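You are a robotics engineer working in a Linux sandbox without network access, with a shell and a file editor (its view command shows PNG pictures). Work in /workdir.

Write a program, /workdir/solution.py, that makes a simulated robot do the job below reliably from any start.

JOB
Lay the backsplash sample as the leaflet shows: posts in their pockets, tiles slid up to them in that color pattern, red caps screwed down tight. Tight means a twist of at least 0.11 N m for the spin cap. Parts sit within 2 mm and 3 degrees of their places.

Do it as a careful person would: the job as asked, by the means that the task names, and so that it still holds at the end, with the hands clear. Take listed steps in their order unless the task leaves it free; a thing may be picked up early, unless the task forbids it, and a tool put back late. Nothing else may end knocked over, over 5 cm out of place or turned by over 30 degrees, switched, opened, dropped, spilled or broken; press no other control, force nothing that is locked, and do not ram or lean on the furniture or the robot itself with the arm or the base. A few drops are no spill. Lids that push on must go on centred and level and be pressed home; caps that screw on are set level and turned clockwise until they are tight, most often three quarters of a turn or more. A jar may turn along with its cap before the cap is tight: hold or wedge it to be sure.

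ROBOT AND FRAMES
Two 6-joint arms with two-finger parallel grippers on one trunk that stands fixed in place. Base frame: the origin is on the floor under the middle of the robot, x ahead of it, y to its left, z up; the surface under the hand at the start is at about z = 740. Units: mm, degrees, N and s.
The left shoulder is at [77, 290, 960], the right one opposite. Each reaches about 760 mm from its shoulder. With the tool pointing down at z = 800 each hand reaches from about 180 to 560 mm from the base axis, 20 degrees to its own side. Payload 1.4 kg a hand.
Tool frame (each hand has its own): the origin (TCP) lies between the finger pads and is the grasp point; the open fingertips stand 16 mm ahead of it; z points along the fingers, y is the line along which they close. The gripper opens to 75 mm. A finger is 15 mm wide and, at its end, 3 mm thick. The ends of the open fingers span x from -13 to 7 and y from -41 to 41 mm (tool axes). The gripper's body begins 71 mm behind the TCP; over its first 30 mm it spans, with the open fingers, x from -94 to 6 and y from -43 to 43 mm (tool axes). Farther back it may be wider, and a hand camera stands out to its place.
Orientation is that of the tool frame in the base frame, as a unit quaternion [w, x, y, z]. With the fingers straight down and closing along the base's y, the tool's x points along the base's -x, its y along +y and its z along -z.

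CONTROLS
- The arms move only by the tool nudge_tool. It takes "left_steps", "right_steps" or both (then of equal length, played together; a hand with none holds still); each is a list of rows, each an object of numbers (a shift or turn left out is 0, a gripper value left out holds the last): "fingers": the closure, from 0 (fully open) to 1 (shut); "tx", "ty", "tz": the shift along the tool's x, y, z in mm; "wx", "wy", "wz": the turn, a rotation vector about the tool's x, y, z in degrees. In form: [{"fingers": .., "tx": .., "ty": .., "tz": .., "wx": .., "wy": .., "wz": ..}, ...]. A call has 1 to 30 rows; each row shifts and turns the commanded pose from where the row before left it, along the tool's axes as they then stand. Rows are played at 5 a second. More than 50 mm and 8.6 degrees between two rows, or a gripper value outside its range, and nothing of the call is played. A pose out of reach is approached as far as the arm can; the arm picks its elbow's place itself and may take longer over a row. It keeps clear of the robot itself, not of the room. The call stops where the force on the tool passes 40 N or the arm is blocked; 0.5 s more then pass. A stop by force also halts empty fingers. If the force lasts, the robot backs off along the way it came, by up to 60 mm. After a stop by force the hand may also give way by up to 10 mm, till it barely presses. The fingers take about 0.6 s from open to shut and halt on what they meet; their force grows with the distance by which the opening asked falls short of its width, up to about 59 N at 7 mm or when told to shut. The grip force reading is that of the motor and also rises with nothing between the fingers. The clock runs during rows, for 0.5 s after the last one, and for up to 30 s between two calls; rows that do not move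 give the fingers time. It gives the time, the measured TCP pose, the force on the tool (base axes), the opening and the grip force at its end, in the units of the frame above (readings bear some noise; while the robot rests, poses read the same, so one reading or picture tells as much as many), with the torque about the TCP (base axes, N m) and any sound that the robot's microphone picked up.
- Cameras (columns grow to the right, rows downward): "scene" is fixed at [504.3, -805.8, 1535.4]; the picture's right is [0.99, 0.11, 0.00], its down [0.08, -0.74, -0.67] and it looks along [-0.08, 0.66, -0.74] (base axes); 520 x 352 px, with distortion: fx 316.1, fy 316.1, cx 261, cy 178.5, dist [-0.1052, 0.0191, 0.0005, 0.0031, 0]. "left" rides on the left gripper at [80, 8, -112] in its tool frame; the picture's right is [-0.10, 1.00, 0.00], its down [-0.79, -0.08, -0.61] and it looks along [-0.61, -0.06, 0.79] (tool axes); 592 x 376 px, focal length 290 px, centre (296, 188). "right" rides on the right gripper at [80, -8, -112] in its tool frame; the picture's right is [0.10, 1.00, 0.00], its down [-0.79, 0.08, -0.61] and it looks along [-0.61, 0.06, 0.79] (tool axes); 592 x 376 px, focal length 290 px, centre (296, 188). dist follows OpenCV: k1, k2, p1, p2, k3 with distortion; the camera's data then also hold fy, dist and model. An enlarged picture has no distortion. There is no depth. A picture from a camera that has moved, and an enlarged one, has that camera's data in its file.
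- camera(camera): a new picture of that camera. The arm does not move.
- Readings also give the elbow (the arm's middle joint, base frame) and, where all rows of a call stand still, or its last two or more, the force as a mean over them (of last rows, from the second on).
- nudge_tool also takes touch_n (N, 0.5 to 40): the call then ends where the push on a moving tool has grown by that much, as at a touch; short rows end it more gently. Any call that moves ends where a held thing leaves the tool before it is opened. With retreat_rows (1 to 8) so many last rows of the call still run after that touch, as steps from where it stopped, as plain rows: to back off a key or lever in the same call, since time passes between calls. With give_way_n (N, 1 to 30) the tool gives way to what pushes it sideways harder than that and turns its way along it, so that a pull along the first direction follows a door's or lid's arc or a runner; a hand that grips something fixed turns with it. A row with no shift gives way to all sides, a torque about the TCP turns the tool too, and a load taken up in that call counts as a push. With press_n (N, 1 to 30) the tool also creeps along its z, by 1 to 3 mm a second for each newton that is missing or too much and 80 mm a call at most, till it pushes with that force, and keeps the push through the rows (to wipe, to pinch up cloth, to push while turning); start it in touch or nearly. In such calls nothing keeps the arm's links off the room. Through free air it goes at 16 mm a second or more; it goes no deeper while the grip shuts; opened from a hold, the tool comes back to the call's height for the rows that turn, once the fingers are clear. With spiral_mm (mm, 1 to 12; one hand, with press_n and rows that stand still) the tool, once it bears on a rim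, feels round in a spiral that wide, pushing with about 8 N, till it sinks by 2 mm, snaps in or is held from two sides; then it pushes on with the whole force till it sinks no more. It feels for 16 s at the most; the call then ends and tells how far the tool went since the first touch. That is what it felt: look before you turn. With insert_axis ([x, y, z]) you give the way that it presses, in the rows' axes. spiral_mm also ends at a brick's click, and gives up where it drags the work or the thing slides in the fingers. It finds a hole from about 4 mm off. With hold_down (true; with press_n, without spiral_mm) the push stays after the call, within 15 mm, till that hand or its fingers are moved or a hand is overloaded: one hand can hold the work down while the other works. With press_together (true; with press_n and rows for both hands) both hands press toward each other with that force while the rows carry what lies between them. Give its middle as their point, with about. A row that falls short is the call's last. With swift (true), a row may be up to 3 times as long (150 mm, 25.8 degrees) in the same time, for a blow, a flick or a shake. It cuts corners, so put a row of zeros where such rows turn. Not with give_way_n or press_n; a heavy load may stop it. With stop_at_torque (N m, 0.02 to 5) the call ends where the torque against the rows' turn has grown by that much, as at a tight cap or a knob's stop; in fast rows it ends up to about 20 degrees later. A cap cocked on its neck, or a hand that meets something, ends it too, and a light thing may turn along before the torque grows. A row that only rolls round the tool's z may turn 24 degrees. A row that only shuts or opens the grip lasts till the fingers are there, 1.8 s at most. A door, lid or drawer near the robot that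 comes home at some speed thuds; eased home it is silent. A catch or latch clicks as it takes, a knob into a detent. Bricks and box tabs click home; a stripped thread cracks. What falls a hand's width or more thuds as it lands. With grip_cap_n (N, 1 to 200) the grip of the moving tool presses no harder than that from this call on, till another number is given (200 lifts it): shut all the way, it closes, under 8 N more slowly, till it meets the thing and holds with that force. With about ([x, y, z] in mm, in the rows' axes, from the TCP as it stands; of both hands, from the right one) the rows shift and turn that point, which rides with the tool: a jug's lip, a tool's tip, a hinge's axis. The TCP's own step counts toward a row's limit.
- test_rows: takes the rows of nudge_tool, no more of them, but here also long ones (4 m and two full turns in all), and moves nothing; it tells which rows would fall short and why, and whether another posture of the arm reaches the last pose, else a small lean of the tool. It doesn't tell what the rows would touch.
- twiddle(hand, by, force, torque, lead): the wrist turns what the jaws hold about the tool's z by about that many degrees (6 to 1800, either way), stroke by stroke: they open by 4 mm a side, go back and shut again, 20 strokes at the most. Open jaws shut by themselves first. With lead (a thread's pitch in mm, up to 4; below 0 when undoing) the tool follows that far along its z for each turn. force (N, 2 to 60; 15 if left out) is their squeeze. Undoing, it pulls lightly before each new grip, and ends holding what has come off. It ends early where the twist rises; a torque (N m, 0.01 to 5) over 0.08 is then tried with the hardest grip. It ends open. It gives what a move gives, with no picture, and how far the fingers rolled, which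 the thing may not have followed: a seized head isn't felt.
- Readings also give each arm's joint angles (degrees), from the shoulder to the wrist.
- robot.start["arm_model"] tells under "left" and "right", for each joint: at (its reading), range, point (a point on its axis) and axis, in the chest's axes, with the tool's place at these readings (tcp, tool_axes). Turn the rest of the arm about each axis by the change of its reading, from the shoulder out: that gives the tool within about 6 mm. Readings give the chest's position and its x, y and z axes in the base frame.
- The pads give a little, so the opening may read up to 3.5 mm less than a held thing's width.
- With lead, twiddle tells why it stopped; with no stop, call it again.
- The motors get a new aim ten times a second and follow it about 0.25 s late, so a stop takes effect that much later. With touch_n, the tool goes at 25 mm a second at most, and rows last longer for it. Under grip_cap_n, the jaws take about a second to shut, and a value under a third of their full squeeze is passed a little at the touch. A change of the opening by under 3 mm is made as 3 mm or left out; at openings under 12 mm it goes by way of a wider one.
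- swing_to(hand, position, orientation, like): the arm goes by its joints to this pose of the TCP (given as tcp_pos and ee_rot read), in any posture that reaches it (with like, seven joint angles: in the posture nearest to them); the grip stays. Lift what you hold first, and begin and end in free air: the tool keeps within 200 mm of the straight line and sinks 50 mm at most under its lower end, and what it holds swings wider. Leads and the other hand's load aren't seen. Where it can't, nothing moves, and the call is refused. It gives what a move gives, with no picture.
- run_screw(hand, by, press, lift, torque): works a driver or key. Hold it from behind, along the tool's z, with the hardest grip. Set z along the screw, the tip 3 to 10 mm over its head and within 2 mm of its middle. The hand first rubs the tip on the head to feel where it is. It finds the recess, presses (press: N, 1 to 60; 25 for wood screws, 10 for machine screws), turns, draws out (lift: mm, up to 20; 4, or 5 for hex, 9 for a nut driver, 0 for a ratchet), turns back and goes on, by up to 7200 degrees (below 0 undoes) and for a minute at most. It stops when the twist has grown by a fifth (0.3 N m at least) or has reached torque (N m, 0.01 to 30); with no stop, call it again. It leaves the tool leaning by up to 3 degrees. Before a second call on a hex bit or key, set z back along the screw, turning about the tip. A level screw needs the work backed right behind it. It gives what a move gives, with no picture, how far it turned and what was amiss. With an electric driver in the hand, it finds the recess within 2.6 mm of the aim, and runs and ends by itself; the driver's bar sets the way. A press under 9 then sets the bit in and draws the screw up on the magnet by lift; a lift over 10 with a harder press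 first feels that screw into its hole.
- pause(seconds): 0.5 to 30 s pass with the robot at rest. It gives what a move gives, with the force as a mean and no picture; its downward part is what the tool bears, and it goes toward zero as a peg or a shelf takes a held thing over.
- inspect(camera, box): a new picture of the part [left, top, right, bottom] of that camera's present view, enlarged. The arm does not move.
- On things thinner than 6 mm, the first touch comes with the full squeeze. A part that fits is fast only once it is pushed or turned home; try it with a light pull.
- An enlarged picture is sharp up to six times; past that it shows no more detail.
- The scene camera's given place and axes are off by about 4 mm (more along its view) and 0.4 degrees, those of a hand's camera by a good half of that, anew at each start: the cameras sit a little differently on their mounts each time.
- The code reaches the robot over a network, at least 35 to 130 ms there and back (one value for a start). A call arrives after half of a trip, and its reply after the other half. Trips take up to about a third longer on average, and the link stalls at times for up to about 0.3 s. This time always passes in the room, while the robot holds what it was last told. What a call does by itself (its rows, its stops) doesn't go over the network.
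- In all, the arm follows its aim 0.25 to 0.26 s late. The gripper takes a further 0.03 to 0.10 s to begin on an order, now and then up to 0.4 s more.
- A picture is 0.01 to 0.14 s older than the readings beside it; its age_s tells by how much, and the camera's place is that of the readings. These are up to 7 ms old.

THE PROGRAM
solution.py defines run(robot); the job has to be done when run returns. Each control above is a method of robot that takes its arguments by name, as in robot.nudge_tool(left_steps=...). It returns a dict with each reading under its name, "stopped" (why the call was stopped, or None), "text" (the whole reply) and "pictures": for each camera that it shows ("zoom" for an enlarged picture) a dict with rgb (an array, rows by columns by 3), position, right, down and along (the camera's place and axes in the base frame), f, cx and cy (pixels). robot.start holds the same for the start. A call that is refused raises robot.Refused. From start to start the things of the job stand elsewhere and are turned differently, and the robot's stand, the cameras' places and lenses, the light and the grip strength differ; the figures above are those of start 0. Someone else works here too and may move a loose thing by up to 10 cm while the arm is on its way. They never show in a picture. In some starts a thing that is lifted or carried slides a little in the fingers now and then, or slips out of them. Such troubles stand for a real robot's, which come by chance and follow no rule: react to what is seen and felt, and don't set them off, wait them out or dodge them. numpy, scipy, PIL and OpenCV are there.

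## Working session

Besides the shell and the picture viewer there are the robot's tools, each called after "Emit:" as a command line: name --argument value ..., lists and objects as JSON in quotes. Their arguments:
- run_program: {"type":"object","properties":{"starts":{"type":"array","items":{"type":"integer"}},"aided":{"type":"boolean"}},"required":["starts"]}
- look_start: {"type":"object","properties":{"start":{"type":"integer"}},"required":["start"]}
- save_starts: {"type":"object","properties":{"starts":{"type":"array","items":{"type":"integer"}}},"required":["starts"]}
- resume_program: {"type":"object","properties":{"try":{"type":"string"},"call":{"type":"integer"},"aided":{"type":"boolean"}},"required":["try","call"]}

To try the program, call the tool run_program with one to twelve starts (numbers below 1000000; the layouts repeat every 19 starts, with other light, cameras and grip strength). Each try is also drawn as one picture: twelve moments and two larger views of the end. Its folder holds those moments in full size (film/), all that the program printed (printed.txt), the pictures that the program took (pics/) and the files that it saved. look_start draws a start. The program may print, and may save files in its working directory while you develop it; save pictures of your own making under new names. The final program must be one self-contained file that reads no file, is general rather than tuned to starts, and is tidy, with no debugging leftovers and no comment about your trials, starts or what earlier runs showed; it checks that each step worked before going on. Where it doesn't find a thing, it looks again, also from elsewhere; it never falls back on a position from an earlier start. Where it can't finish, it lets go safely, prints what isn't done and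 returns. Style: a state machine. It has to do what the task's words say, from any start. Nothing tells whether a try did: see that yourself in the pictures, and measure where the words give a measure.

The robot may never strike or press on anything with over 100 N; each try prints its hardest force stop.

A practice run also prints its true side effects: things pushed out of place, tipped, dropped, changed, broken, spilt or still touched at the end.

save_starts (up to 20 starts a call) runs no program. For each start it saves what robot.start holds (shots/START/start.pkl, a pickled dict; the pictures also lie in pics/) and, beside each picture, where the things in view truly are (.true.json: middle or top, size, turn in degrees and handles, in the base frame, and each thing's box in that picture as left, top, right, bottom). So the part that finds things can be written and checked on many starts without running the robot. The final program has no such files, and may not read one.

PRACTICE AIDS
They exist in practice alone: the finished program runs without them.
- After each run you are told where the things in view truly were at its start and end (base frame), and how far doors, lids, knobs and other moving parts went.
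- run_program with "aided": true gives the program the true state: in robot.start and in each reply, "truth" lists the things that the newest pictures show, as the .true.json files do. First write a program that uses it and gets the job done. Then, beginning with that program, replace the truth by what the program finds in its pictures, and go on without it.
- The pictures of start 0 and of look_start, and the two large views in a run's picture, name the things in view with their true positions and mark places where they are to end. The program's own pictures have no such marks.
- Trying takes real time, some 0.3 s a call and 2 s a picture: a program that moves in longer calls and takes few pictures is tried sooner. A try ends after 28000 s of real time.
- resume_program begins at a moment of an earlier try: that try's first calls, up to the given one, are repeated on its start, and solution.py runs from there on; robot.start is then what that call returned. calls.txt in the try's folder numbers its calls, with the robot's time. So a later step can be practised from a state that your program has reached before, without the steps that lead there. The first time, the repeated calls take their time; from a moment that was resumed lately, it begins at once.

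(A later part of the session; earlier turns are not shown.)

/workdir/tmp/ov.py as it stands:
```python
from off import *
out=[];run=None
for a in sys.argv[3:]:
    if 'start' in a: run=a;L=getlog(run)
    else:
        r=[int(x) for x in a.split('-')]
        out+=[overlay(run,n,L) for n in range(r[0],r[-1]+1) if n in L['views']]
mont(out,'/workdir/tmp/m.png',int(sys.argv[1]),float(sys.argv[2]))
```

```bash
cd /workdir; grep -v "board \[" runs/027_start123/log.txt | cut -c1-220 | head -230
```

```text
[0 0s] SURVEY left
[20 26s] route left post from [399.9 389.7 745.7] cost 0.42 left grip [ 2.6 -1.5 31. ] pitch 0 
[20 26s] APPROACH right
[25 39s] GRASP left
[27 41s]  track post [-0.3 -0.1 -1.  10.5 -0.1 -0.4] s0.99 l128 s0.99 l128
[29 42s]  track post [ 1.3 -3.1  0.5  0.1  0.1  0.3] s1.00 l128 s1.00 l128
[33 48s] PUT left
[36 55s]  track post [-2.   1.7  1.   0.3  0.6 -0.8] s1.00 l98 s1.00 l98
[41 58s]  track post [-0.   0.  -0.1  0.  -0.2 -0. ] s1.00 l98 s1.00 l98
[46 67s] CHECK left
[50 70s]  track post [-1.1  0.4 -0.7  0.  -0.4  0.2] s1.00 l128 s1.00 l128
[50 70s]  MEASURE left post [-1.1  0.4 -0.7  0.  -0.4  0.2]
[50 70s] >> The left post is in place.
[50 70s] route right post from [ 525.3 -363.   740.2] cost 3.53 right grip [-3.  0. 31.] pitch 0 
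[50 70s] APPROACH left
[55 81s] >> No post is where it was seen.
[55 81s] route right post from [ 519.8 -261.   747.7] cost 0.86 right grip [-2.6 -1.5 31. ] pitch 0 
[55 81s] APPROACH right
[58 86s] GRASP right
[60 87s]  track post [ 0.8  0.4 -2.2 -7.2  6.2 -0.4] s1.00 l126 s1.00 l128
[63 90s]  track post [ 0.5  0.3  0.4  0.1 -0.3 -0.4] s1.00 l126 s1.00 l126
[69 97s] PUT right
[72 101s]  track post [-1.7 -1.5 -0.   0.6 -0.2  0.6] s1.00 l105 s1.00 l105
[76 104s]  track post [-0.1  0.   0.1 -0.3  0.2 -0. ] s0.99 l104 s0.99 l104
[79 105s]  track post [-0.   0.  -0.  -0.6  0.1 -0.2] s0.99 l104 s0.99 l104
[83 107s]  track post [ 0.   0.  -0.  -0.2  0.  -0.1] s1.00 l105 s1.00 l105
[88 115s] CHECK right
[92 119s]  track post [-0.4  0.3 -1.1 -0.4  0.4  0.3] s0.98 l123 s0.98 l123
[92 119s]  MEASURE right post [-0.4  0.3 -1.1 -0.4  0.4  0.3]
[92 119s] >> The right post is in place.
[92 119s] SURVEY right
[122 165s] route rear left green long tile from [523.  318.1 751.8] cost 3.83 left grip [29.1  0.  17.6] pitch 24 
[122 165s] APPROACH left
[125 172s] GRASP left
[127 174s]  track green l [ 0.   0.6 -1.1  0.1 -1.  -0. ] s1.00 l303 s1.00 l303
[130 178s] PUT left
[133 182s]  track green l [ 0.1 -0.6  1.1 -0.2 -0.4 -0.1] s0.95 l171 s0.95 l174
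[140 188s]  track green l [-1.3 -0.1 -0.1  0.   0.4 -0.2] s0.85 l159 s0.85 l159
[147 193s]  track green l [ 9.5 -0.   0.1  0.  -0.2  0. ] s0.77 l144 s0.94 l192
[153 198s]  track green l [ 6.4 -0.  -0.1  0.1  0.1 -0. ] s0.88 l189 s0.86 l189
[160 203s]  track green l [ 3.2  0.   0.  -0.   0.   0.1] s0.73 l165 s0.72 l159
[168 214s] CHECK left
[172 219s]  track green l None s0.41 l132 s0.68 l231 s0.68 l231 s0.68 l231 s0.49 l165 s0.51 l174 s0.52 l177 s0.68 l231 s0.68 l231 s0.68 l231 s0.68 l231 s0.69 l231
[176 223s]  track green l [28.3 -0.7  1.7  1.3 -2.  -0.5] s0.23 l72 s0.67 l210 s0.66 l207 s0.66 l207 s0.45 l141 s0.45 l141 s0.50 l156 s0.65 l204 s0.59 l186 s0.67 l210 s0.66 l207 s1.00 l303
[176 223s]  MEASURE rear left green long tile [28.3 21.3  1.7  1.3 -2.  -0.5]
[176 223s] >> The rear left green long tile does not sit as it should.
[176 223s] route rear left green long tile from [574.6  47.8 755.7] cost 6.82 left grip [44.1  0.  17.6] pitch 24 
[176 223s] APPROACH left
[179 231s] GRASP left
[181 233s]  track green l [ 0.8  0.2 -1.3  0.   0.1  0.1] s1.00 l273 s1.00 l273
[184 238s] PUT left
[187 240s]  track green l [ 4.8  0.2  1.1 -0.  -0.2  0.1] s0.93 l159 s0.98 l174
[194 246s]  track green l [-5.6 -0.  -0.   0.  -0.  -0.2] s0.96 l162 s0.96 l162
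[201 251s]  track green l [-0.  -0.  -0.1  0.1 -0.   0. ] s1.00 l168 s1.00 l168
[209 257s]  track green l [ 0. -0.  0.  0. -0. -0.] s0.93 l156 s0.93 l156
[215 262s]  track green l [0.  0.  0.1 0.  0.1 0.1] s0.95 l159 s0.95 l159
[220 270s] CHECK left
[224 275s]  track green l [ 0.4  3.1 -0.5  1.  -0.   0.3] s0.25 l81 s0.87 l297 s0.99 l339 s0.96 l327 s0.67 l228 s0.57 l195 s0.83 l282 s0.92 l315 s0.67 l228 s0.89 l303 s0.63 l213 s0.59 l204
[224 275s]  MEASURE rear left green long tile [ 0.4 25.1 -0.5  1.  -0.   0.3]
[224 275s] SLIDE left
[224 275s]  shove left 0.00 tilt 26.67
[234 290s] CHECK left
[238 294s]  track green l [-0.2 -0.4 -0.4 -0.3  0.   0. ] s0.98 l324 s0.98 l324 s0.98 l324 s0.98 l324 s0.28 l90 s0.98 l324 s0.27 l90 s0.25 l84 s0.15 l57 s0.20 l72
[238 294s]  MEASURE rear left green long tile [-0.2 -0.4 -0.4 -0.3  0.   0. ]
[238 294s] >> The rear left green long tile is in place.
[238 294s] route rear right white long tile from [600.2 322.  758.4] cost 18.17 draw 45
[238 294s] APPROACH left
[241 300s] DRAW_NEARER left
[241 300s]  shove left 0.00 tilt 16.00
[244 305s]  track white l [ 0.3 -1.  -1.4  0.1 -0.1 -0.1] s1.00 l234 s1.00 l234
[251 315s] route rear right white long tile from [558.1 321.9 752.6] cost 14.06 left grip [-10.8   0.   17.7] pitch 0 ASIDE
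[251 315s] APPROACH left
[255 324s] GRASP left
[260 334s]  track white l [ 0.8 -0.3  0.4 -0.   0.1  0.2] s1.00 l378 s1.00 l378
[264 339s] PUT left
[268 349s]  track white l [-0.5  0.4 -1.2  0.1  0.3  0.1] s0.98 l306 s0.98 l303
[274 354s]  track white l [ 0.  -0.   0.   0.  -0.1 -0. ] s1.00 l306 s1.00 l306
[279 359s] route rear right white long tile from [437.   51.5 754. ] cost 8.69 right grip [-28.1   0.   18.8] pitch -18 
[279 359s] APPROACH left
[284 372s] GRASP right
[286 374s]  track white l [ 0.3 -0.5 -0.6 -0.3 -0.2  0. ] s1.00 l384 s1.00 l384
[290 380s] PUT right
[293 384s]  track white l [ 0.5 -1.4 -0.1 -0.1 -0.2  0.6] s0.79 l249 s0.79 l249
[298 387s]  track white l [-0.2  0.1  0.2  0.   0.1  0. ] s0.79 l249 s0.79 l249
[306 393s]  track white l [-0. -0. -0. -0.  0. -0.] s0.80 l249 s0.80 l249
[311 396s]  track white l [ 0. -0. -0.  0.  0. -0.] s0.81 l252 s0.81 l252
[316 404s] CHECK right
[320 410s]  track white l [-0.4  2.7 -0.8  0.3 -0.1 -0.3] s0.88 l261 s0.88 l261 s0.88 l261 s0.88 l261 s0.55 l162 s0.89 l264 s0.89 l264 s0.88 l261 s0.55 l162 s0.88 l261 s0.49 l147 s0.49 l147
[320 410s]  MEASURE rear right white long tile [-0.4 24.1 -0.8  0.3 -0.1 -0.3]
[320 410s] SLIDE right
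[320 410s]  shove right 0.00 tilt 32.00
[331 426s] CHECK right
[335 430s]  track white l [ 0.7  0.7  0.1 -0.3  0.1 -0.1] s1.00 l321 s1.00 l321 s1.00 l321 s1.00 l321 s1.00 l321 s1.00 l321 s0.24 l72 s0.19 l63 s0.16 l57 s0.40 l138
[335 430s]  MEASURE rear right white long tile [ 0.7  0.7  0.1 -0.3  0.1 -0.1]
[335 430s] >> The rear right white long tile is in place.
[335 430s] route front right blue half tile from [ 488.8 -366.4  745.9] cost 0.00 right grip [-0.8  0.  17.7] pitch 0 
[335 430s] APPROACH right
[338 440s] GRASP right
[342 443s]  track blue ha [ 0.5  0.5  2.  -0.1 -0.  -0. ] s1.00 l228 s1.00 l228
[345 448s] PUT right
[349 458s]  track blue ha [ 0.9  0.  -1.9 -0.2 -1.2  0.2] s0.98 l162 s0.98 l162
[354 461s]  track blue ha [ 0.1 -0.1 -0.1 -0.2 -0.2 -0.3] s0.98 l159 s0.98 l159
[359 470s] CHECK right
[363 475s]  track blue ha [-0.2 -0.2 -1.7  1.3 -0.9 -0.1] s0.60 l108 s0.99 l210 s0.99 l210 s0.99 l210 s0.50 l99 s0.52 l105 s0.57 l117 s0.99 l210 s0.53 l117 s0.99 l210 s0.49 l111 s0.49 l111
[363 475s]  MEASURE front right blue half tile [ -0.2 -22.2  -1.7   1.3  -0.9  -0.1]
[363 475s] SLIDE right
[363 475s]  shove right 0.00 tilt 0.00
[373 489s] CHECK right
[377 492s]  track blue ha [-2.3  0.9 -3.5  0.5  0.9 -0. ] s0.94 l177 s0.94 l177 s0.94 l177 s0.94 l177 s0.36 l69 s0.94 l177 s0.24 l48 s0.24 l48 s0.19 l45 s0.19 l45
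[377 492s]  MEASURE front right blue half tile [-2.3  0.9 -3.5  0.5  0.9 -0. ]
[377 492s] >> The front right blue half tile is in place.
[377 492s] route front left white half tile from [ 558.9 -335.3  753.9] cost 6.36 right grip [-0.5  0.  18.5] pitch -10 ASIDE
[377 492s] APPROACH right
[381 504s] GRASP right
[383 505s]  track white h [-0.3  0.1 -0.5 -0.3 -1.2 -0.1] s1.00 l231 s1.00 l231
[385 509s] PUT right
[389 518s]  track white h [-1.3 -0.4  0.1  0.1  0.9 -0.3] s1.00 l162 s1.00 l162
[394 522s]  track white h [ 0.1  0.1 -0.1  0.1 -0.   0.1] s0.94 l150 s0.94 l150
[399 527s] route front left white half tile from [445.1 -16.1 754. ] cost 0.71 left grip [-0.5  0.  18.5] pitch -10 
[399 527s] APPROACH right
[404 543s] GRASP left
[406 545s]  track white h [-1.2  0.2 -0.7  0.1 -1.1  0.2] s0.94 l216 s0.97 l225
[409 549s] PUT left
[412 553s]  track white h [-2.2 -0.5  1.9  0.3 -2.   0.2] s1.00 l159 s1.00 l159
[416 556s]  track white h [-0.   0.1 -0.   0.4 -0.   0.2] s0.98 l156 s0.98 l156
[421 559s]  track white h [-0.1  0.   0.1  0.2  0.1  0. ] s0.98 l156 s0.98 l156
[426 567s] CHECK left
[430 572s]  track white h [-0.1  0.2 -1.9  0.9 -0.  -0. ] s0.54 l105 s1.00 l207 s1.00 l207 s1.00 l207 s0.50 l111 s0.50 l111 s0.54 l117 s1.00 l207 s0.53 l105 s1.00 l207 s0.46 l90 s0.46 l90
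[430 572s]  MEASURE front left white half tile [ -0.1 -21.8  -1.9   0.9  -0.   -0. ]
[430 572s] SLIDE left
[430 572s]  shove left 0.00 tilt 0.00
[438 585s] CHECK left
[442 588s]  track white h [ 0.   0.6 -0.4 -0.2  0.9 -0.2] s1.00 l192 s1.00 l192 s1.00 l192 s1.00 l192 s0.41 l84 s1.00 l192 s0.39 l81 s0.42 l87 s0.26 l60 s0.39 l81
[442 588s]  MEASURE front left white half tile [ 0.   0.6 -0.4 -0.2  0.9 -0.2]
[442 588s] >> The front left white half tile is in place.
[442 588s] route front middle green long tile from [ 632.  -305.8  752.7] cost 7.06 draw 30
[442 588s] APPROACH left
[447 602s] DRAW_NEARER right
[447 602s]  shove right 0.00 tilt 26.67
[450 605s]  track green l [-2.8  0.1 -0.6 -0.2 -0.7  0.1] s1.00 l309 s1.00 l309
[455 612s] route front middle green long tile from [ 604.5 -318.   751.9] cost 3.50 right grip [-45.1   0.   18.8] pitch -18 
[455 612s] APPROACH right
[458 617s] GRASP right
[460 618s]  track green l [ 0.1 -0.4 -0.  -0.2 -0.3  0. ] s1.00 l384 s1.00 l384
[464 624s] PUT right
[468 633s]  track green l [ 2.6  0.1 -1.1  0.3 -0.5  0.3] s0.94 l297 s0.94 l297
[475 638s]  track green l [-0.8 -0.   0.6  0.   0.2 -0.1] s0.94 l297 s0.94 l297
[480 642s]  track green l [ 0.4  0.  -0.3  0.1 -0.1  0. ] s0.95 l300 s0.94 l297
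[485 649s] CHECK right
[489 655s]  track green l [-0.1  1.1 -0.8  0.9  0.1 -0.1] s1.00 l330 s1.00 l330 s1.00 l330 s1.00 l330 s0.71 l237 s0.71 l237 s0.74 l243 s1.00 l330 s0.88 l288 s0.99 l327 s0.70 l234 s0.70 l234
[489 655s]  MEASURE front middle green long tile [ -0.1 -20.9  -0.8   0.9   0.1  -0.1]
[489 655s] SLIDE right
[489 655s]  shove right 0.00 tilt 16.00
[498 668s] CHECK right
[502 672s]  track green l [ 0.1  0.1  0.5 -0.1 -0.4 -0.2] s0.99 l294 s0.99 l294 s0.99 l294 s0.99 l294 s0.99 l294 s0.99 l294 s0.18 l51 s0.16 l45 s0.17 l45 s0.15 l45
[502 672s]  MEASURE front middle green long tile [ 0.1  0.1  0.5 -0.1 -0.4 -0.2]
[502 672s] >> The front middle green long tile is in place.
[502 672s] route left cap from [328.2 296.  743.5] cost 1.50 left grip [-3.3  0.  28.2] pitch -18 
[502 672s] APPROACH right
[507 683s] GRASP left
[509 684s]  track cap [-2.3  1.   0.8  8.6 -8.2  0.4] s0.92 l154 s0.92 l156
[511 686s]  track cap [ 0.8  0.1  0.1  0.5  0.  -0.1] s0.88 l158 s0.88 l158
[519 696s] PUT left
[522 702s]  track cap [ 0.5 -0.5 -2.1 -0.2  0.4  0.4] s0.89 l116 s0.89 l116
[527 705s]  track cap [-0.1 -0.1  0.  -0.1  0.2  0.2] s0.86 l112 s0.86 l112
[532 712s] CHECK left
[536 715s]  track cap [-0.4  0.2  0.5  0.9 -0.4 -0.5] s0.81 l147 s0.83 l150
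[536 715s]  MEASURE left cap [-0.4  0.2  9.5  0.9 -0.4 -0.5]
[536 715s] SCREW left
[536 715s]  strokes left tilt 10.00 70 -110
[540 720s]  track cap [ 0.5  0.3  0.  -0.6  1.3 -1.3] s0.88 l150 s0.88 l150
[620 869s]  track cap [ 0.1  1.4  4.3  1.2 -0.1  0.7] s0.84 l153 s0.84 l154 s0.85 l156 s0.85 l156 s0.86 l158 s0.86 l158
[620 869s]  MEASURE left cap [ 0.1  1.4  4.3  1.2 -0.1  0.7]
[620 869s] >> Setback in SCREW: the cap is not down tight.
[620 869s] RECOVER left
[624 874s] CHECK left
[628 876s]  track cap [ 0.2  1.4  4.3  1.3 -0.1  0.7] s0.87 l158 s0.87 l158
[628 876s]  MEASURE left cap [ 0.2  1.4  4.3  1.3 -0.1  0.7]
[628 876s] SCREW left
[628 876s]  strokes left tilt 10.00 70 -110
[632 881s]  track cap [-0.1 -0.   0.1 -0.6  1.1 -0.5] s0.87 l148 s0.87 l148
[642 894s]  track cap [-0.   0.6  4.3  1.3 -0.2  0.3] s0.88 l160 s0.88 l160 s0.87 l159 s0.88 l160 s0.88 l159 s0.88 l159
[642 894s]  MEASURE left cap [-0.   0.6  4.3  1.3 -0.2  0.3]
[642 894s] >> Setback in SCREW: the cap is not down tight.
[642 894s] RECOVER left
[646 899s] CHECK left
[650 901s]  track cap [ 0.   0.7  4.2  1.3 -0.3  0.3] s0.88 l159 s0.86 l156
[650 901s]  MEASURE left cap [ 0.   0.7  4.2  1.3 -0.3  0.3]
[650 901s] SCREW left
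[650 901s]  strokes left tilt 10.00 70 -110
[654 906s]  track cap [-0.3 -0.1  0.2 -0.8  1.4 -0. ] s0.89 l152 s0.89 l152
[667 921s]  track cap [-0.   0.4  4.2  1.3 -0.2  0.1] s0.85 l154 s0.85 l154 s0.86 l156 s0.86 l156 s0.87 l158 s0.87 l158
[667 921s]  MEASURE left cap [-0.   0.4  4.2  1.3 -0.2  0.1]
[667 921s] >> Setback in SCREW: the cap is not down tight.
[667 921s] RECOVER left
[671 926s] CHECK left
[675 929s]  track cap [-0.   0.5  4.3  1.2 -0.2  0.4] s0.86 l156 s0.86 l156
[675 929s]  MEASURE left cap [-0.   0.5  4.3  1.2 -0.2  0.4]
[675 929s] SCREW left
[675 929s]  strokes left tilt 10.00 70 -110
[679 933s]  track cap [-0.6 -0.1  0.1 -0.7  1.2 -0.4] s0.88 l152 s0.87 l150
[694 952s]  track cap [-0.3 -0.2  4.3  1.3 -0.2  0.1] s0.87 l158 s0.87 l158 s0.86 l156 s0.86 l156 s0.86 l156 s0.87 l158
[694 952s]  MEASURE left cap [-0.3 -0.2  4.3  1.3 -0.2  0.1]
[694 952s] >> Setback in SCREW: the cap is not down tight.
[694 952s] RECOVER left
[698 957s] CHECK left
[702 959s]  track cap [-0.4 -0.2  4.1  1.4 -0.3  0.2] s0.86 l156 s0.87 l158
[702 959s]  MEASURE left cap [-0.4 -0.2  4.1  1.4 -0.3  0.2]
[702 959s] SCREW left
[702 959s]  strokes left tilt 10.00 70 -110
[706 964s]  track cap [-0.3 -0.   0.2 -0.9  1.4 -0.6] s0.89 l153 s0.89 l153
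[718 979s]  track cap [-0.2  0.   4.2  1.2 -0.3  0.2] s0.84 l153 s0.84 l153 s0.84 l153 s0.84 l153 s0.84 l154 s0.84 l154
[718 979s]  MEASURE left cap [-0.2  0.   4.2  1.2 -0.3  0.2]
[718 979s] >> Setback in SCREW: the cap is not down tight.
[718 979s] RECOVER left
[722 984s] CHECK left
[726 986s]  track cap [-0.3 -0.2  4.1  1.4 -0.3  0.5] s0.87 l158 s0.88 l159
[726 986s]  MEASURE left cap [-0.3 -0.2  4.1  1.4 -0.3  0.5]
[726 986s] SCREW left
[726 986s]  strokes left tilt 10.00 70 -110
[730 991s]  track cap [ 0.2  0.1  0.4 -0.9  1.5 -1. ] s0.89 l152 s0.89 l152
[745 1009s]  track cap [-0.4 -0.   4.   1.3 -0.3 -0. ] s0.85 l156 s0.85 l156 s0.85 l156 s0.85 l156 s0.85 l156 s0.85 l156
[745 1009s]  MEASURE left cap [-0.4 -0.   4.   1.3 -0.3 -0. ]
[745 1009s] >> Setback in SCREW: the cap is not down tight.
[745 1009s] RECOVER left
[749 1014s] CHECK left
[753 1016s]  track cap [-0.2  0.   4.2  1.3 -0.3 -0.1] s0.84 l153 s0.84 l153
[753 1016s]  MEASURE left cap [-0.2  0.   4.2  1.3 -0.3 -0.1]
[753 1016s] SCREW left
[753 1016s]  strokes left tilt 10.00 70 -110
```

View /workdir/runs/027_start123/film.png

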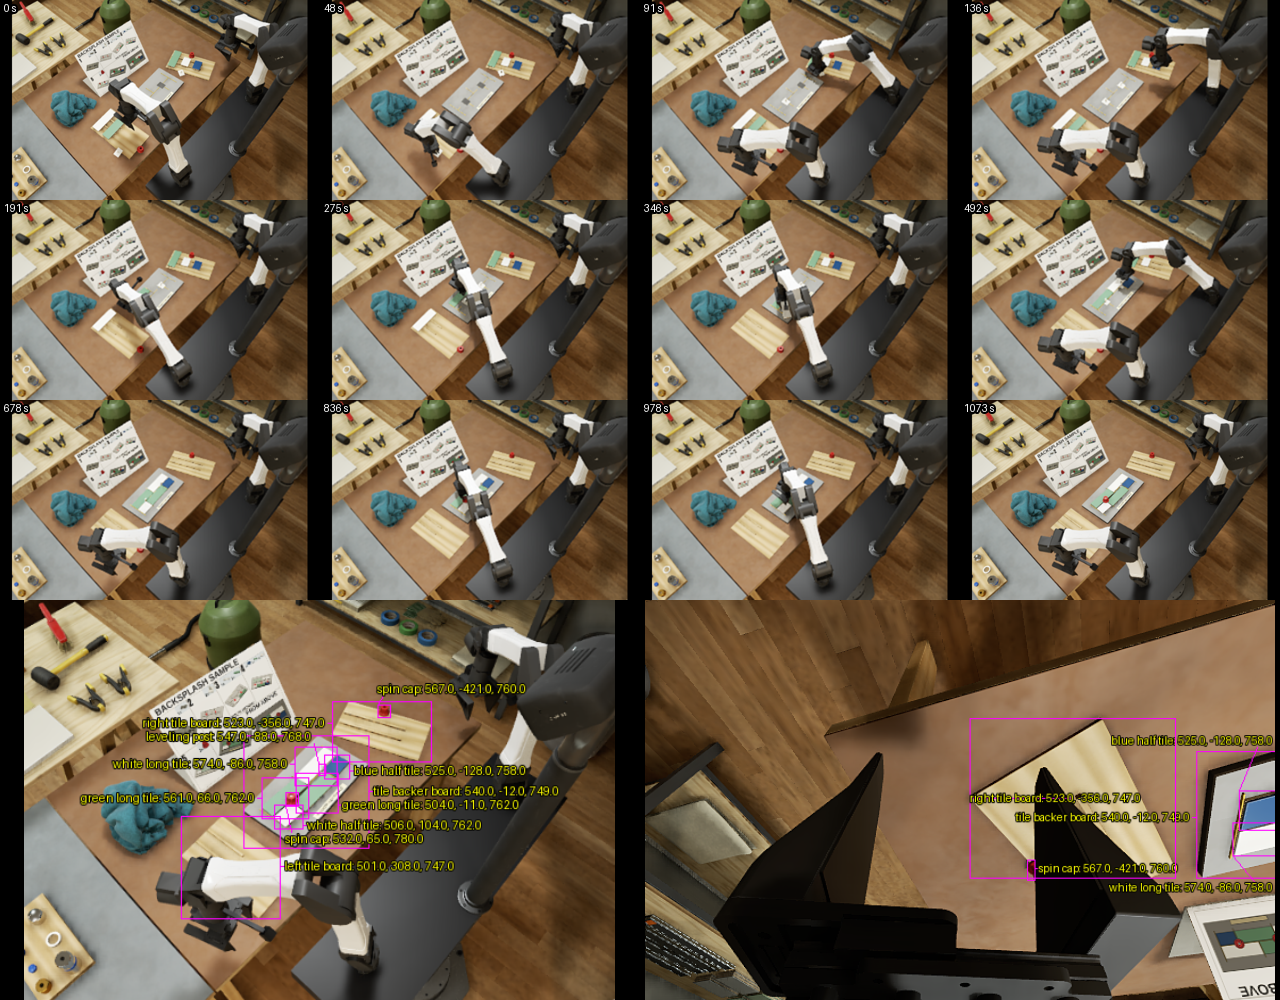

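```bash
cd /workdir/tmp; cat f7.py; python3 f7.py 027_start123 536 622
```

```text
from off import *
np.set_printoptions(precision=1,suppress=True,linewidth=220)
run=sys.argv[1];L=getlog(run);a,b=map(int,sys.argv[2:4])
for l in L['log']:
    if a<=l['n']<=b and l['name'] in('nudge_tool','swing_to'):
        h=l['args'].get('hand') or ('left' if 'left_steps' in l['args'] else 'right');r=l['r'];rows=l['args'].get(h+'_steps',[])
        T=reading_pose(r,h)
        print(l['n'],l['name'][:5],'t%.1f'%r['t'],len(rows),'f',[round(x['fingers'],2) for x in rows if 'fingers' in x],'tcp',T[:3,3],'tip',apply(T,(0,0,16)),'yaw %.0f'%yaw_of(T@frame(DOWN)),'gap',r[h+'_finger_gap'],r[h+'_finger_force'],'F',r[h+'_wrist_force'],'M',r[h+'_moment'][2])
537 nudge t719.2 19 f [0.41] tcp [528.8  51.5 829.8] tip [530.9  54.1 814.1] yaw 66 gap 43.7 0.1 F [4.1, -2.3, 0.3] M -0.03
538 swing t720.0 0 f [] tcp [528.7  51.5 829.8] tip [530.8  54.1 814.1] yaw 66 gap 43.7 0.1 F [4.9, -2.8, 0.1] M -0.03
541 nudge t721.6 4 f [] tcp [530.7  52.7 801.5] tip [532.6  55.3 785.8] yaw 66 gap 43.7 0.0 F [0.9, -0.8, 1.6] M -0.03
542 nudge t722.6 2 f [] tcp [531.1  54.3 801.1] tip [533.   56.9 785.4] yaw 66 gap 43.7 0.1 F [-3.3, 1.3, -0.3] M -0.02
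543 nudge t723.6 2 f [] tcp [530.9  52.8 801.6] tip [532.9  55.5 785.9] yaw 66 gap 43.7 0.2 F [-1.4, 1.3, -2.2] M -0.03
544 nudge t726.6 5 f [1.0] tcp [532.1  52.4 806.4] tip [534.2  55.  790.8] yaw 66 gap 26.3 25.8 F [-2.7, 2.1, -1.2] M -0.01
545 nudge t729.0 9 f [] tcp [531.4  54.2 802.9] tip [535.2  54.5 787.4] yaw 7 gap 26.3 26.0 F [3.5, -1.4, 3.2] M 0.05
546 nudge t731.6 10 f [] tcp [534.   55.1 803.4] tip [536.7  52.7 787.8] yaw -54 gap 26.3 25.6 F [6.3, -3.3, 3.0] M 0.07
547 nudge t734.2 10 f [] tcp [537.   54.2 802.2] tip [536.9  51.5 786.4] yaw -114 gap 26.3 25.8 F [1.0, -0.1, 3.2] M 0.06
548 nudge t735.1 2 f [] tcp [537.1  54.3 803.1] tip [537.   51.5 787.3] yaw -114 gap 26.3 25.9 F [2.9, -1.6, 1.4] M 0.01
549 nudge t736.3 2 f [0.41] tcp [537.   54.5 803. ] tip [536.9  51.7 787.2] yaw -114 gap 44.3 0.1 F [0.1, 0.8, -0.3] M -0.01
550 nudge t742.1 25 f [] tcp [533.1  51.6 801.4] tip [535.2  54.2 785.8] yaw 66 gap 44.3 0.0 F [0.9, -0.3, 0.2] M -0.02
551 nudge t743.0 2 f [] tcp [532.4  52.7 801.9] tip [534.5  55.3 786.3] yaw 66 gap 44.3 0.0 F [4.8, -2.4, -0.3] M -0.02
552 nudge t745.6 5 f [1.0] tcp [530.2  54.  805.4] tip [532.2  56.7 789.8] yaw 66 gap 26.3 19.9 F [-5.1, 2.6, -2.9] M -0.01
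553 nudge t748.1 9 f [] tcp [530.2  55.7 803.9] tip [533.9  56.1 788.3] yaw 6 gap 26.3 20.1 F [3.2, -1.3, 0.9] M 0.0
554 nudge t750.7 10 f [] tcp [534.3  57.4 803.6] tip [537.1  55.2 788. ] yaw -53 gap 26.3 20.7 F [3.0, -1.3, 3.1] M 0.05
555 nudge t753.2 10 f [] tcp [538.1  55.5 803. ] tip [538.2  52.9 787.2] yaw -114 gap 26.3 20.4 F [3.7, -1.3, 3.4] M 0.02
556 nudge t754.2 2 f [] tcp [538.1  55.4 803.6] tip [538.2  52.8 787.8] yaw -114 gap 26.3 20.5 F [2.4, -1.9, 0.5] M 0.01
557 nudge t755.4 2 f [0.41] tcp [538.   55.5 803.6] tip [538.1  52.9 787.8] yaw -114 gap 44.3 0.0 F [2.6, -0.5, -0.6] M 0.0
558 nudge t761.0 25 f [] tcp [531.4  51.4 799.3] tip [533.5  54.  783.7] yaw 66 gap 44.3 0.0 F [-3.9, 3.3, -0.4] M -0.02
559 nudge t761.9 2 f [] tcp [531.7  51.9 799.4] tip [533.8  54.5 783.8] yaw 66 gap 44.3 0.1 F [-4.1, 1.4, -1.0] M 0.0
560 nudge t762.9 2 f [] tcp [532.1  52.2 800.7] tip [534.2  54.8 785.1] yaw 66 gap 44.3 0.0 F [-4.4, 2.8, -0.4] M -0.02
561 nudge t765.5 5 f [1.0] tcp [532.4  52.3 798.9] tip [534.4  54.9 783.3] yaw 66 gap 26.3 20.6 F [4.5, -3.5, 1.4] M -0.01
562 nudge t767.8 9 f [] tcp [529.1  55.6 798.8] tip [532.7  56.  783.2] yaw 7 gap 26.3 20.5 F [1.4, -0.8, -0.3] M 0.02
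563 nudge t770.4 10 f [] tcp [532.8  58.8 798.6] tip [535.4  56.7 783. ] yaw -53 gap 26.3 20.1 F [-0.4, 0.9, 1.1] M 0.03
564 nudge t773.0 10 f [] tcp [538.3  57.  798.5] tip [538.3  54.4 782.7] yaw -114 gap 26.3 20.6 F [3.0, -1.6, 3.4] M 0.03
565 nudge t773.9 2 f [] tcp [538.2  57.5 799. ] tip [538.3  55.  783.2] yaw -114 gap 26.3 20.5 F [2.1, -1.1, 0.1] M 0.01
566 nudge t775.1 2 f [0.41] tcp [538.   57.7 798.5] tip [538.   55.2 782.7] yaw -114 gap 44.3 0.1 F [1.0, -1.1, 0.3] M -0.03
567 nudge t780.7 25 f [] tcp [532.6  50.3 799.4] tip [534.7  52.9 783.7] yaw 66 gap 44.3 0.0 F [-1.2, 0.3, -0.6] M -0.01
568 nudge t781.7 2 f [] tcp [531.   52.  797.6] tip [533.   54.6 781.9] yaw 66 gap 44.3 0.1 F [1.6, -1.1, 0.2] M -0.02
569 nudge t782.6 2 f [] tcp [532.2  52.1 799.1] tip [534.2  54.7 783.4] yaw 66 gap 44.3 0.1 F [6.1, -3.9, -1.1] M -0.03
570 nudge t785.2 5 f [1.0] tcp [531.7  52.7 798.8] tip [533.8  55.3 783.1] yaw 66 gap 26.4 20.1 F [4.6, -3.0, -0.3] M -0.03
571 nudge t787.6 9 f [] tcp [529.1  55.5 797.5] tip [532.7  55.9 781.9] yaw 7 gap 26.4 20.0 F [-0.9, 0.4, 1.0] M 0.06
572 nudge t790.3 10 f [] tcp [533.4  58.5 797.6] tip [536.1  56.3 782. ] yaw -53 gap 26.4 20.1 F [-1.1, 1.4, 2.1] M 0.05
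573 nudge t792.9 10 f [] tcp [538.6  57.  797.1] tip [538.6  54.4 781.3] yaw -114 gap 26.4 20.5 F [-6.6, 3.1, 0.2] M 0.05
574 nudge t793.8 2 f [] tcp [539.1  57.2 797.9] tip [539.2  54.6 782.1] yaw -114 gap 26.4 19.6 F [4.8, -2.2, 1.2] M -0.03
575 nudge t795.0 2 f [0.41] tcp [539.   57.  797.9] tip [539.1  54.4 782.1] yaw -114 gap 44.4 0.1 F [4.5, -1.4, -0.8] M -0.02
576 nudge t800.6 25 f [] tcp [533.2  51.7 799.3] tip [535.3  54.3 783.7] yaw 66 gap 44.4 0.2 F [-5.3, 2.9, -0.3] M -0.03
577 nudge t801.6 2 f [] tcp [532.7  52.9 798.2] tip [534.8  55.5 782.6] yaw 66 gap 44.4 0.0 F [2.6, -1.9, 0.3] M -0.04
578 nudge t804.1 5 f [1.0] tcp [532.2  53.2 798. ] tip [534.3  55.8 782.3] yaw 66 gap 26.4 20.1 F [4.0, -2.5, -0.6] M 0.02
579 nudge t806.7 10 f [] tcp [530.1  55.2 796.8] tip [533.8  55.6 781.2] yaw 6 gap 26.4 20.4 F [1.8, -1.0, 1.8] M 0.07
580 nudge t809.3 10 f [] tcp [533.9  57.6 796.9] tip [536.6  55.4 781.3] yaw -53 gap 26.4 20.7 F [1.2, 0.8, 0.8] M 0.06
581 nudge t810.7 4 f [] tcp [535.4  57.7 796.9] tip [537.5  55.  781.3] yaw -68 gap 26.4 20.3 F [4.8, -1.8, 2.5] M 0.09
582 nudge t812.0 4 f [] tcp [536.8  57.1 797.6] tip [538.2  54.3 781.9] yaw -84 gap 26.4 19.7 F [4.9, -2.2, 0.2] M 0.04
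583 nudge t813.4 4 f [] tcp [537.1  56.7 796.6] tip [537.8  53.8 780.9] yaw -99 gap 26.4 20.4 F [-8.1, 4.6, 0.8] M 0.03
584 nudge t814.8 4 f [] tcp [538.5  56.4 796.3] tip [538.5  53.7 780.5] yaw -114 gap 26.4 20.0 F [-5.1, 2.6, 1.7] M 0.1
585 nudge t815.8 2 f [] tcp [538.8  56.1 796.9] tip [538.9  53.4 781.1] yaw -114 gap 26.4 20.3 F [4.5, -2.6, 0.5] M -0.01
586 nudge t816.9 2 f [0.41] tcp [538.6  56.3 796.8] tip [538.7  53.6 781. ] yaw -114 gap 44.4 0.1 F [0.2, 0.3, 0.7] M 0.0
587 nudge t822.5 25 f [] tcp [534.4  51.8 797.8] tip [536.6  54.3 782.2] yaw 66 gap 44.4 0.2 F [-0.2, 0.0, 0.0] M -0.01
588 nudge t823.5 2 f [] tcp [530.4  54.8 793.8] tip [532.3  57.5 778.1] yaw 66 gap 44.4 0.0 F [0.1, -0.3, -0.2] M -0.05
589 nudge t824.5 2 f [] tcp [533.7  51.4 797. ] tip [535.9  54.  781.4] yaw 66 gap 44.4 0.1 F [-5.1, 1.5, 0.7] M 0.04
590 nudge t825.5 2 f [] tcp [532.5  53.3 794.6] tip [534.6  55.9 778.9] yaw 66 gap 44.4 0.2 F [6.4, -4.3, 0.3] M 0.0
591 nudge t828.2 5 f [1.0] tcp [531.9  53.7 797.3] tip [533.9  56.3 781.6] yaw 66 gap 26.5 20.1 F [-3.8, 1.5, -0.5] M 0.0
592 nudge t829.6 4 f [] tcp [531.4  53.5 797.6] tip [534.   55.8 782. ] yaw 52 gap 26.5 19.8 F [-0.3, -0.1, -0.2] M 0.04
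593 nudge t831.0 4 f [] tcp [530.3  53.9 797.6] tip [533.4  55.6 782. ] yaw 36 gap 26.5 19.7 F [-6.4, 2.3, -2.3] M 0.05
594 nudge t832.4 4 f [] tcp [530.6  54.2 797.4] tip [534.1  55.2 781.8] yaw 22 gap 26.5 20.4 F [3.3, -2.6, 1.7] M 0.05
595 nudge t833.7 4 f [] tcp [531.1  55.1 797. ] tip [534.7  55.4 781.4] yaw 7 gap 26.5 19.7 F [2.4, -0.9, 2.2] M 0.04
596 nudge t835.1 4 f [] tcp [531.4  55.8 797.1] tip [535.1  55.5 781.5] yaw -8 gap 26.5 19.6 F [0.1, 0.0, 0.9] M 0.08
597 nudge t836.5 4 f [] tcp [532.5  56.4 797.1] tip [536.1  55.4 781.5] yaw -23 gap 26.5 20.5 F [3.3, -0.8, 2.1] M 0.06
598 nudge t837.9 4 f [] tcp [533.   57.  796.9] tip [536.2  55.3 781.3] yaw -38 gap 26.5 20.1 F [-2.5, 1.0, -1.0] M 0.03
599 nudge t839.2 4 f [] tcp [534.6  57.2 797. ] tip [537.3  54.9 781.4] yaw -53 gap 26.5 19.3 F [4.4, -1.2, 2.4] M 0.06
600 nudge t840.6 4 f [] tcp [536.8  56.1 797.6] tip [538.9  53.5 782. ] yaw -69 gap 26.5 20.0 F [5.2, -2.2, 2.3] M 0.04
601 nudge t842.0 4 f [] tcp [537.3  56.1 797.2] tip [538.7  53.2 781.5] yaw -84 gap 26.5 20.0 F [-4.5, 2.6, -0.4] M 0.04
602 nudge t843.4 4 f [] tcp [538.6  54.7 796.9] tip [539.4  51.7 781.2] yaw -98 gap 26.5 19.6 F [-4.6, 3.3, 0.8] M 0.04
603 nudge t844.7 4 f [] tcp [539.6  54.  797. ] tip [539.8  51.2 781.2] yaw -114 gap 26.5 20.1 F [1.2, -1.1, 1.1] M 0.07
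604 nudge t845.7 2 f [] tcp [539.3  53.8 797.5] tip [539.4  51.1 781.7] yaw -113 gap 26.5 20.6 F [-0.7, 0.7, -0.3] M 0.03
605 nudge t846.9 2 f [0.41] tcp [539.6  54.  797.5] tip [539.7  51.3 781.7] yaw -113 gap 44.5 0.1 F [1.6, -1.1, 0.4] M -0.02
606 nudge t852.4 25 f [] tcp [534.9  50.  795.5] tip [537.1  52.5 779.9] yaw 66 gap 44.5 0.0 F [0.2, -0.1, 0.3] M -0.03
607 nudge t853.4 2 f [] tcp [531.9  51.9 793.5] tip [533.9  54.5 777.8] yaw 66 gap 44.5 0.1 F [4.5, -2.5, -0.3] M 0.03
608 nudge t854.4 2 f [] tcp [531.9  52.3 794. ] tip [534.   54.9 778.3] yaw 66 gap 44.5 0.0 F [3.1, -2.6, -0.8] M 0.04
609 nudge t857.0 5 f [1.0] tcp [532.8  52.  794.5] tip [535.   54.6 778.9] yaw 66 gap 26.6 19.9 F [5.4, -3.1, 0.5] M 0.01
610 nudge t858.1 3 f [] tcp [532.3  52.4 794.5] tip [535.   54.7 778.9] yaw 52 gap 26.6 19.9 F [4.8, -2.1, -0.5] M 0.06
611 nudge t859.5 4 f [] tcp [530.9  52.3 794.1] tip [534.1  54.  778.5] yaw 37 gap 26.6 19.5 F [-5.1, 2.4, 1.0] M 0.08
612 nudge t860.9 4 f [] tcp [530.7  52.9 793.9] tip [534.1  54.  778.3] yaw 23 gap 26.6 20.1 F [-1.4, 0.8, -0.3] M 0.23
613 nudge t862.2 4 f [] tcp [532.9  54.1 793.9] tip [536.7  54.5 778.4] yaw 8 gap 26.8 21.6 F [5.6, -2.5, 1.1] M 0.31
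614 nudge t863.2 2 f [] tcp [532.4  54.2 793.8] tip [536.2  54.6 778.3] yaw 8 gap 26.8 20.9 F [-3.4, 2.1, -0.4] M 0.04
615 nudge t864.4 2 f [0.41] tcp [532.4  54.  793.9] tip [536.2  54.4 778.4] yaw 8 gap 43.8 0.1 F [-1.7, 1.8, -0.2] M -0.04
616 nudge t865.8 4 f [] tcp [533.2  53.2 826. ] tip [537.1  53.6 810.5] yaw 8 gap 43.8 0.0 F [-5.5, 2.6, -0.9] M -0.03
617 nudge t868.6 11 f [0.0] tcp [495.9  51.9 823.4] tip [500.8  52.4 808.2] yaw 3 gap 74.8 0.1 F [3.8, -1.6, -1.5] M 0.01
618 swing t869.4 0 f [] tcp [496.9  52.  822.6] tip [501.8  52.5 807.4] yaw 3 gap 74.8 0.1 F [3.1, -1.3, 0.2] M -0.02
621 nudge t870.8 3 f [] tcp [496.9  52.1 822.6] tip [501.8  52.6 807.4] yaw 3 gap 74.8 0.0 F [1.5, -1.9, -0.2] M -0.01
622 nudge t871.8 2 f [] tcp [496.7  52.2 822.1] tip [501.6  52.7 806.9] yaw 3 gap 74.8 0.1 F [-2.7, 1.5, 0.3] M 0.0
```

```bash
cd /workdir/tmp; python3 ov.py 3 0.7 027_start123 535-540 619-620; ls ../runs/027_start123/v5[3-9]* ../runs/027_start123/v6[0-2]*
```

```text
../runs/027_start123/v535.png
../runs/027_start123/v536.png
../runs/027_start123/v539.png
../runs/027_start123/v540.png
../runs/027_start123/v619.png
../runs/027_start123/v620.png
../runs/027_start123/v627.png
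../runs/027_start123/v628.png
```

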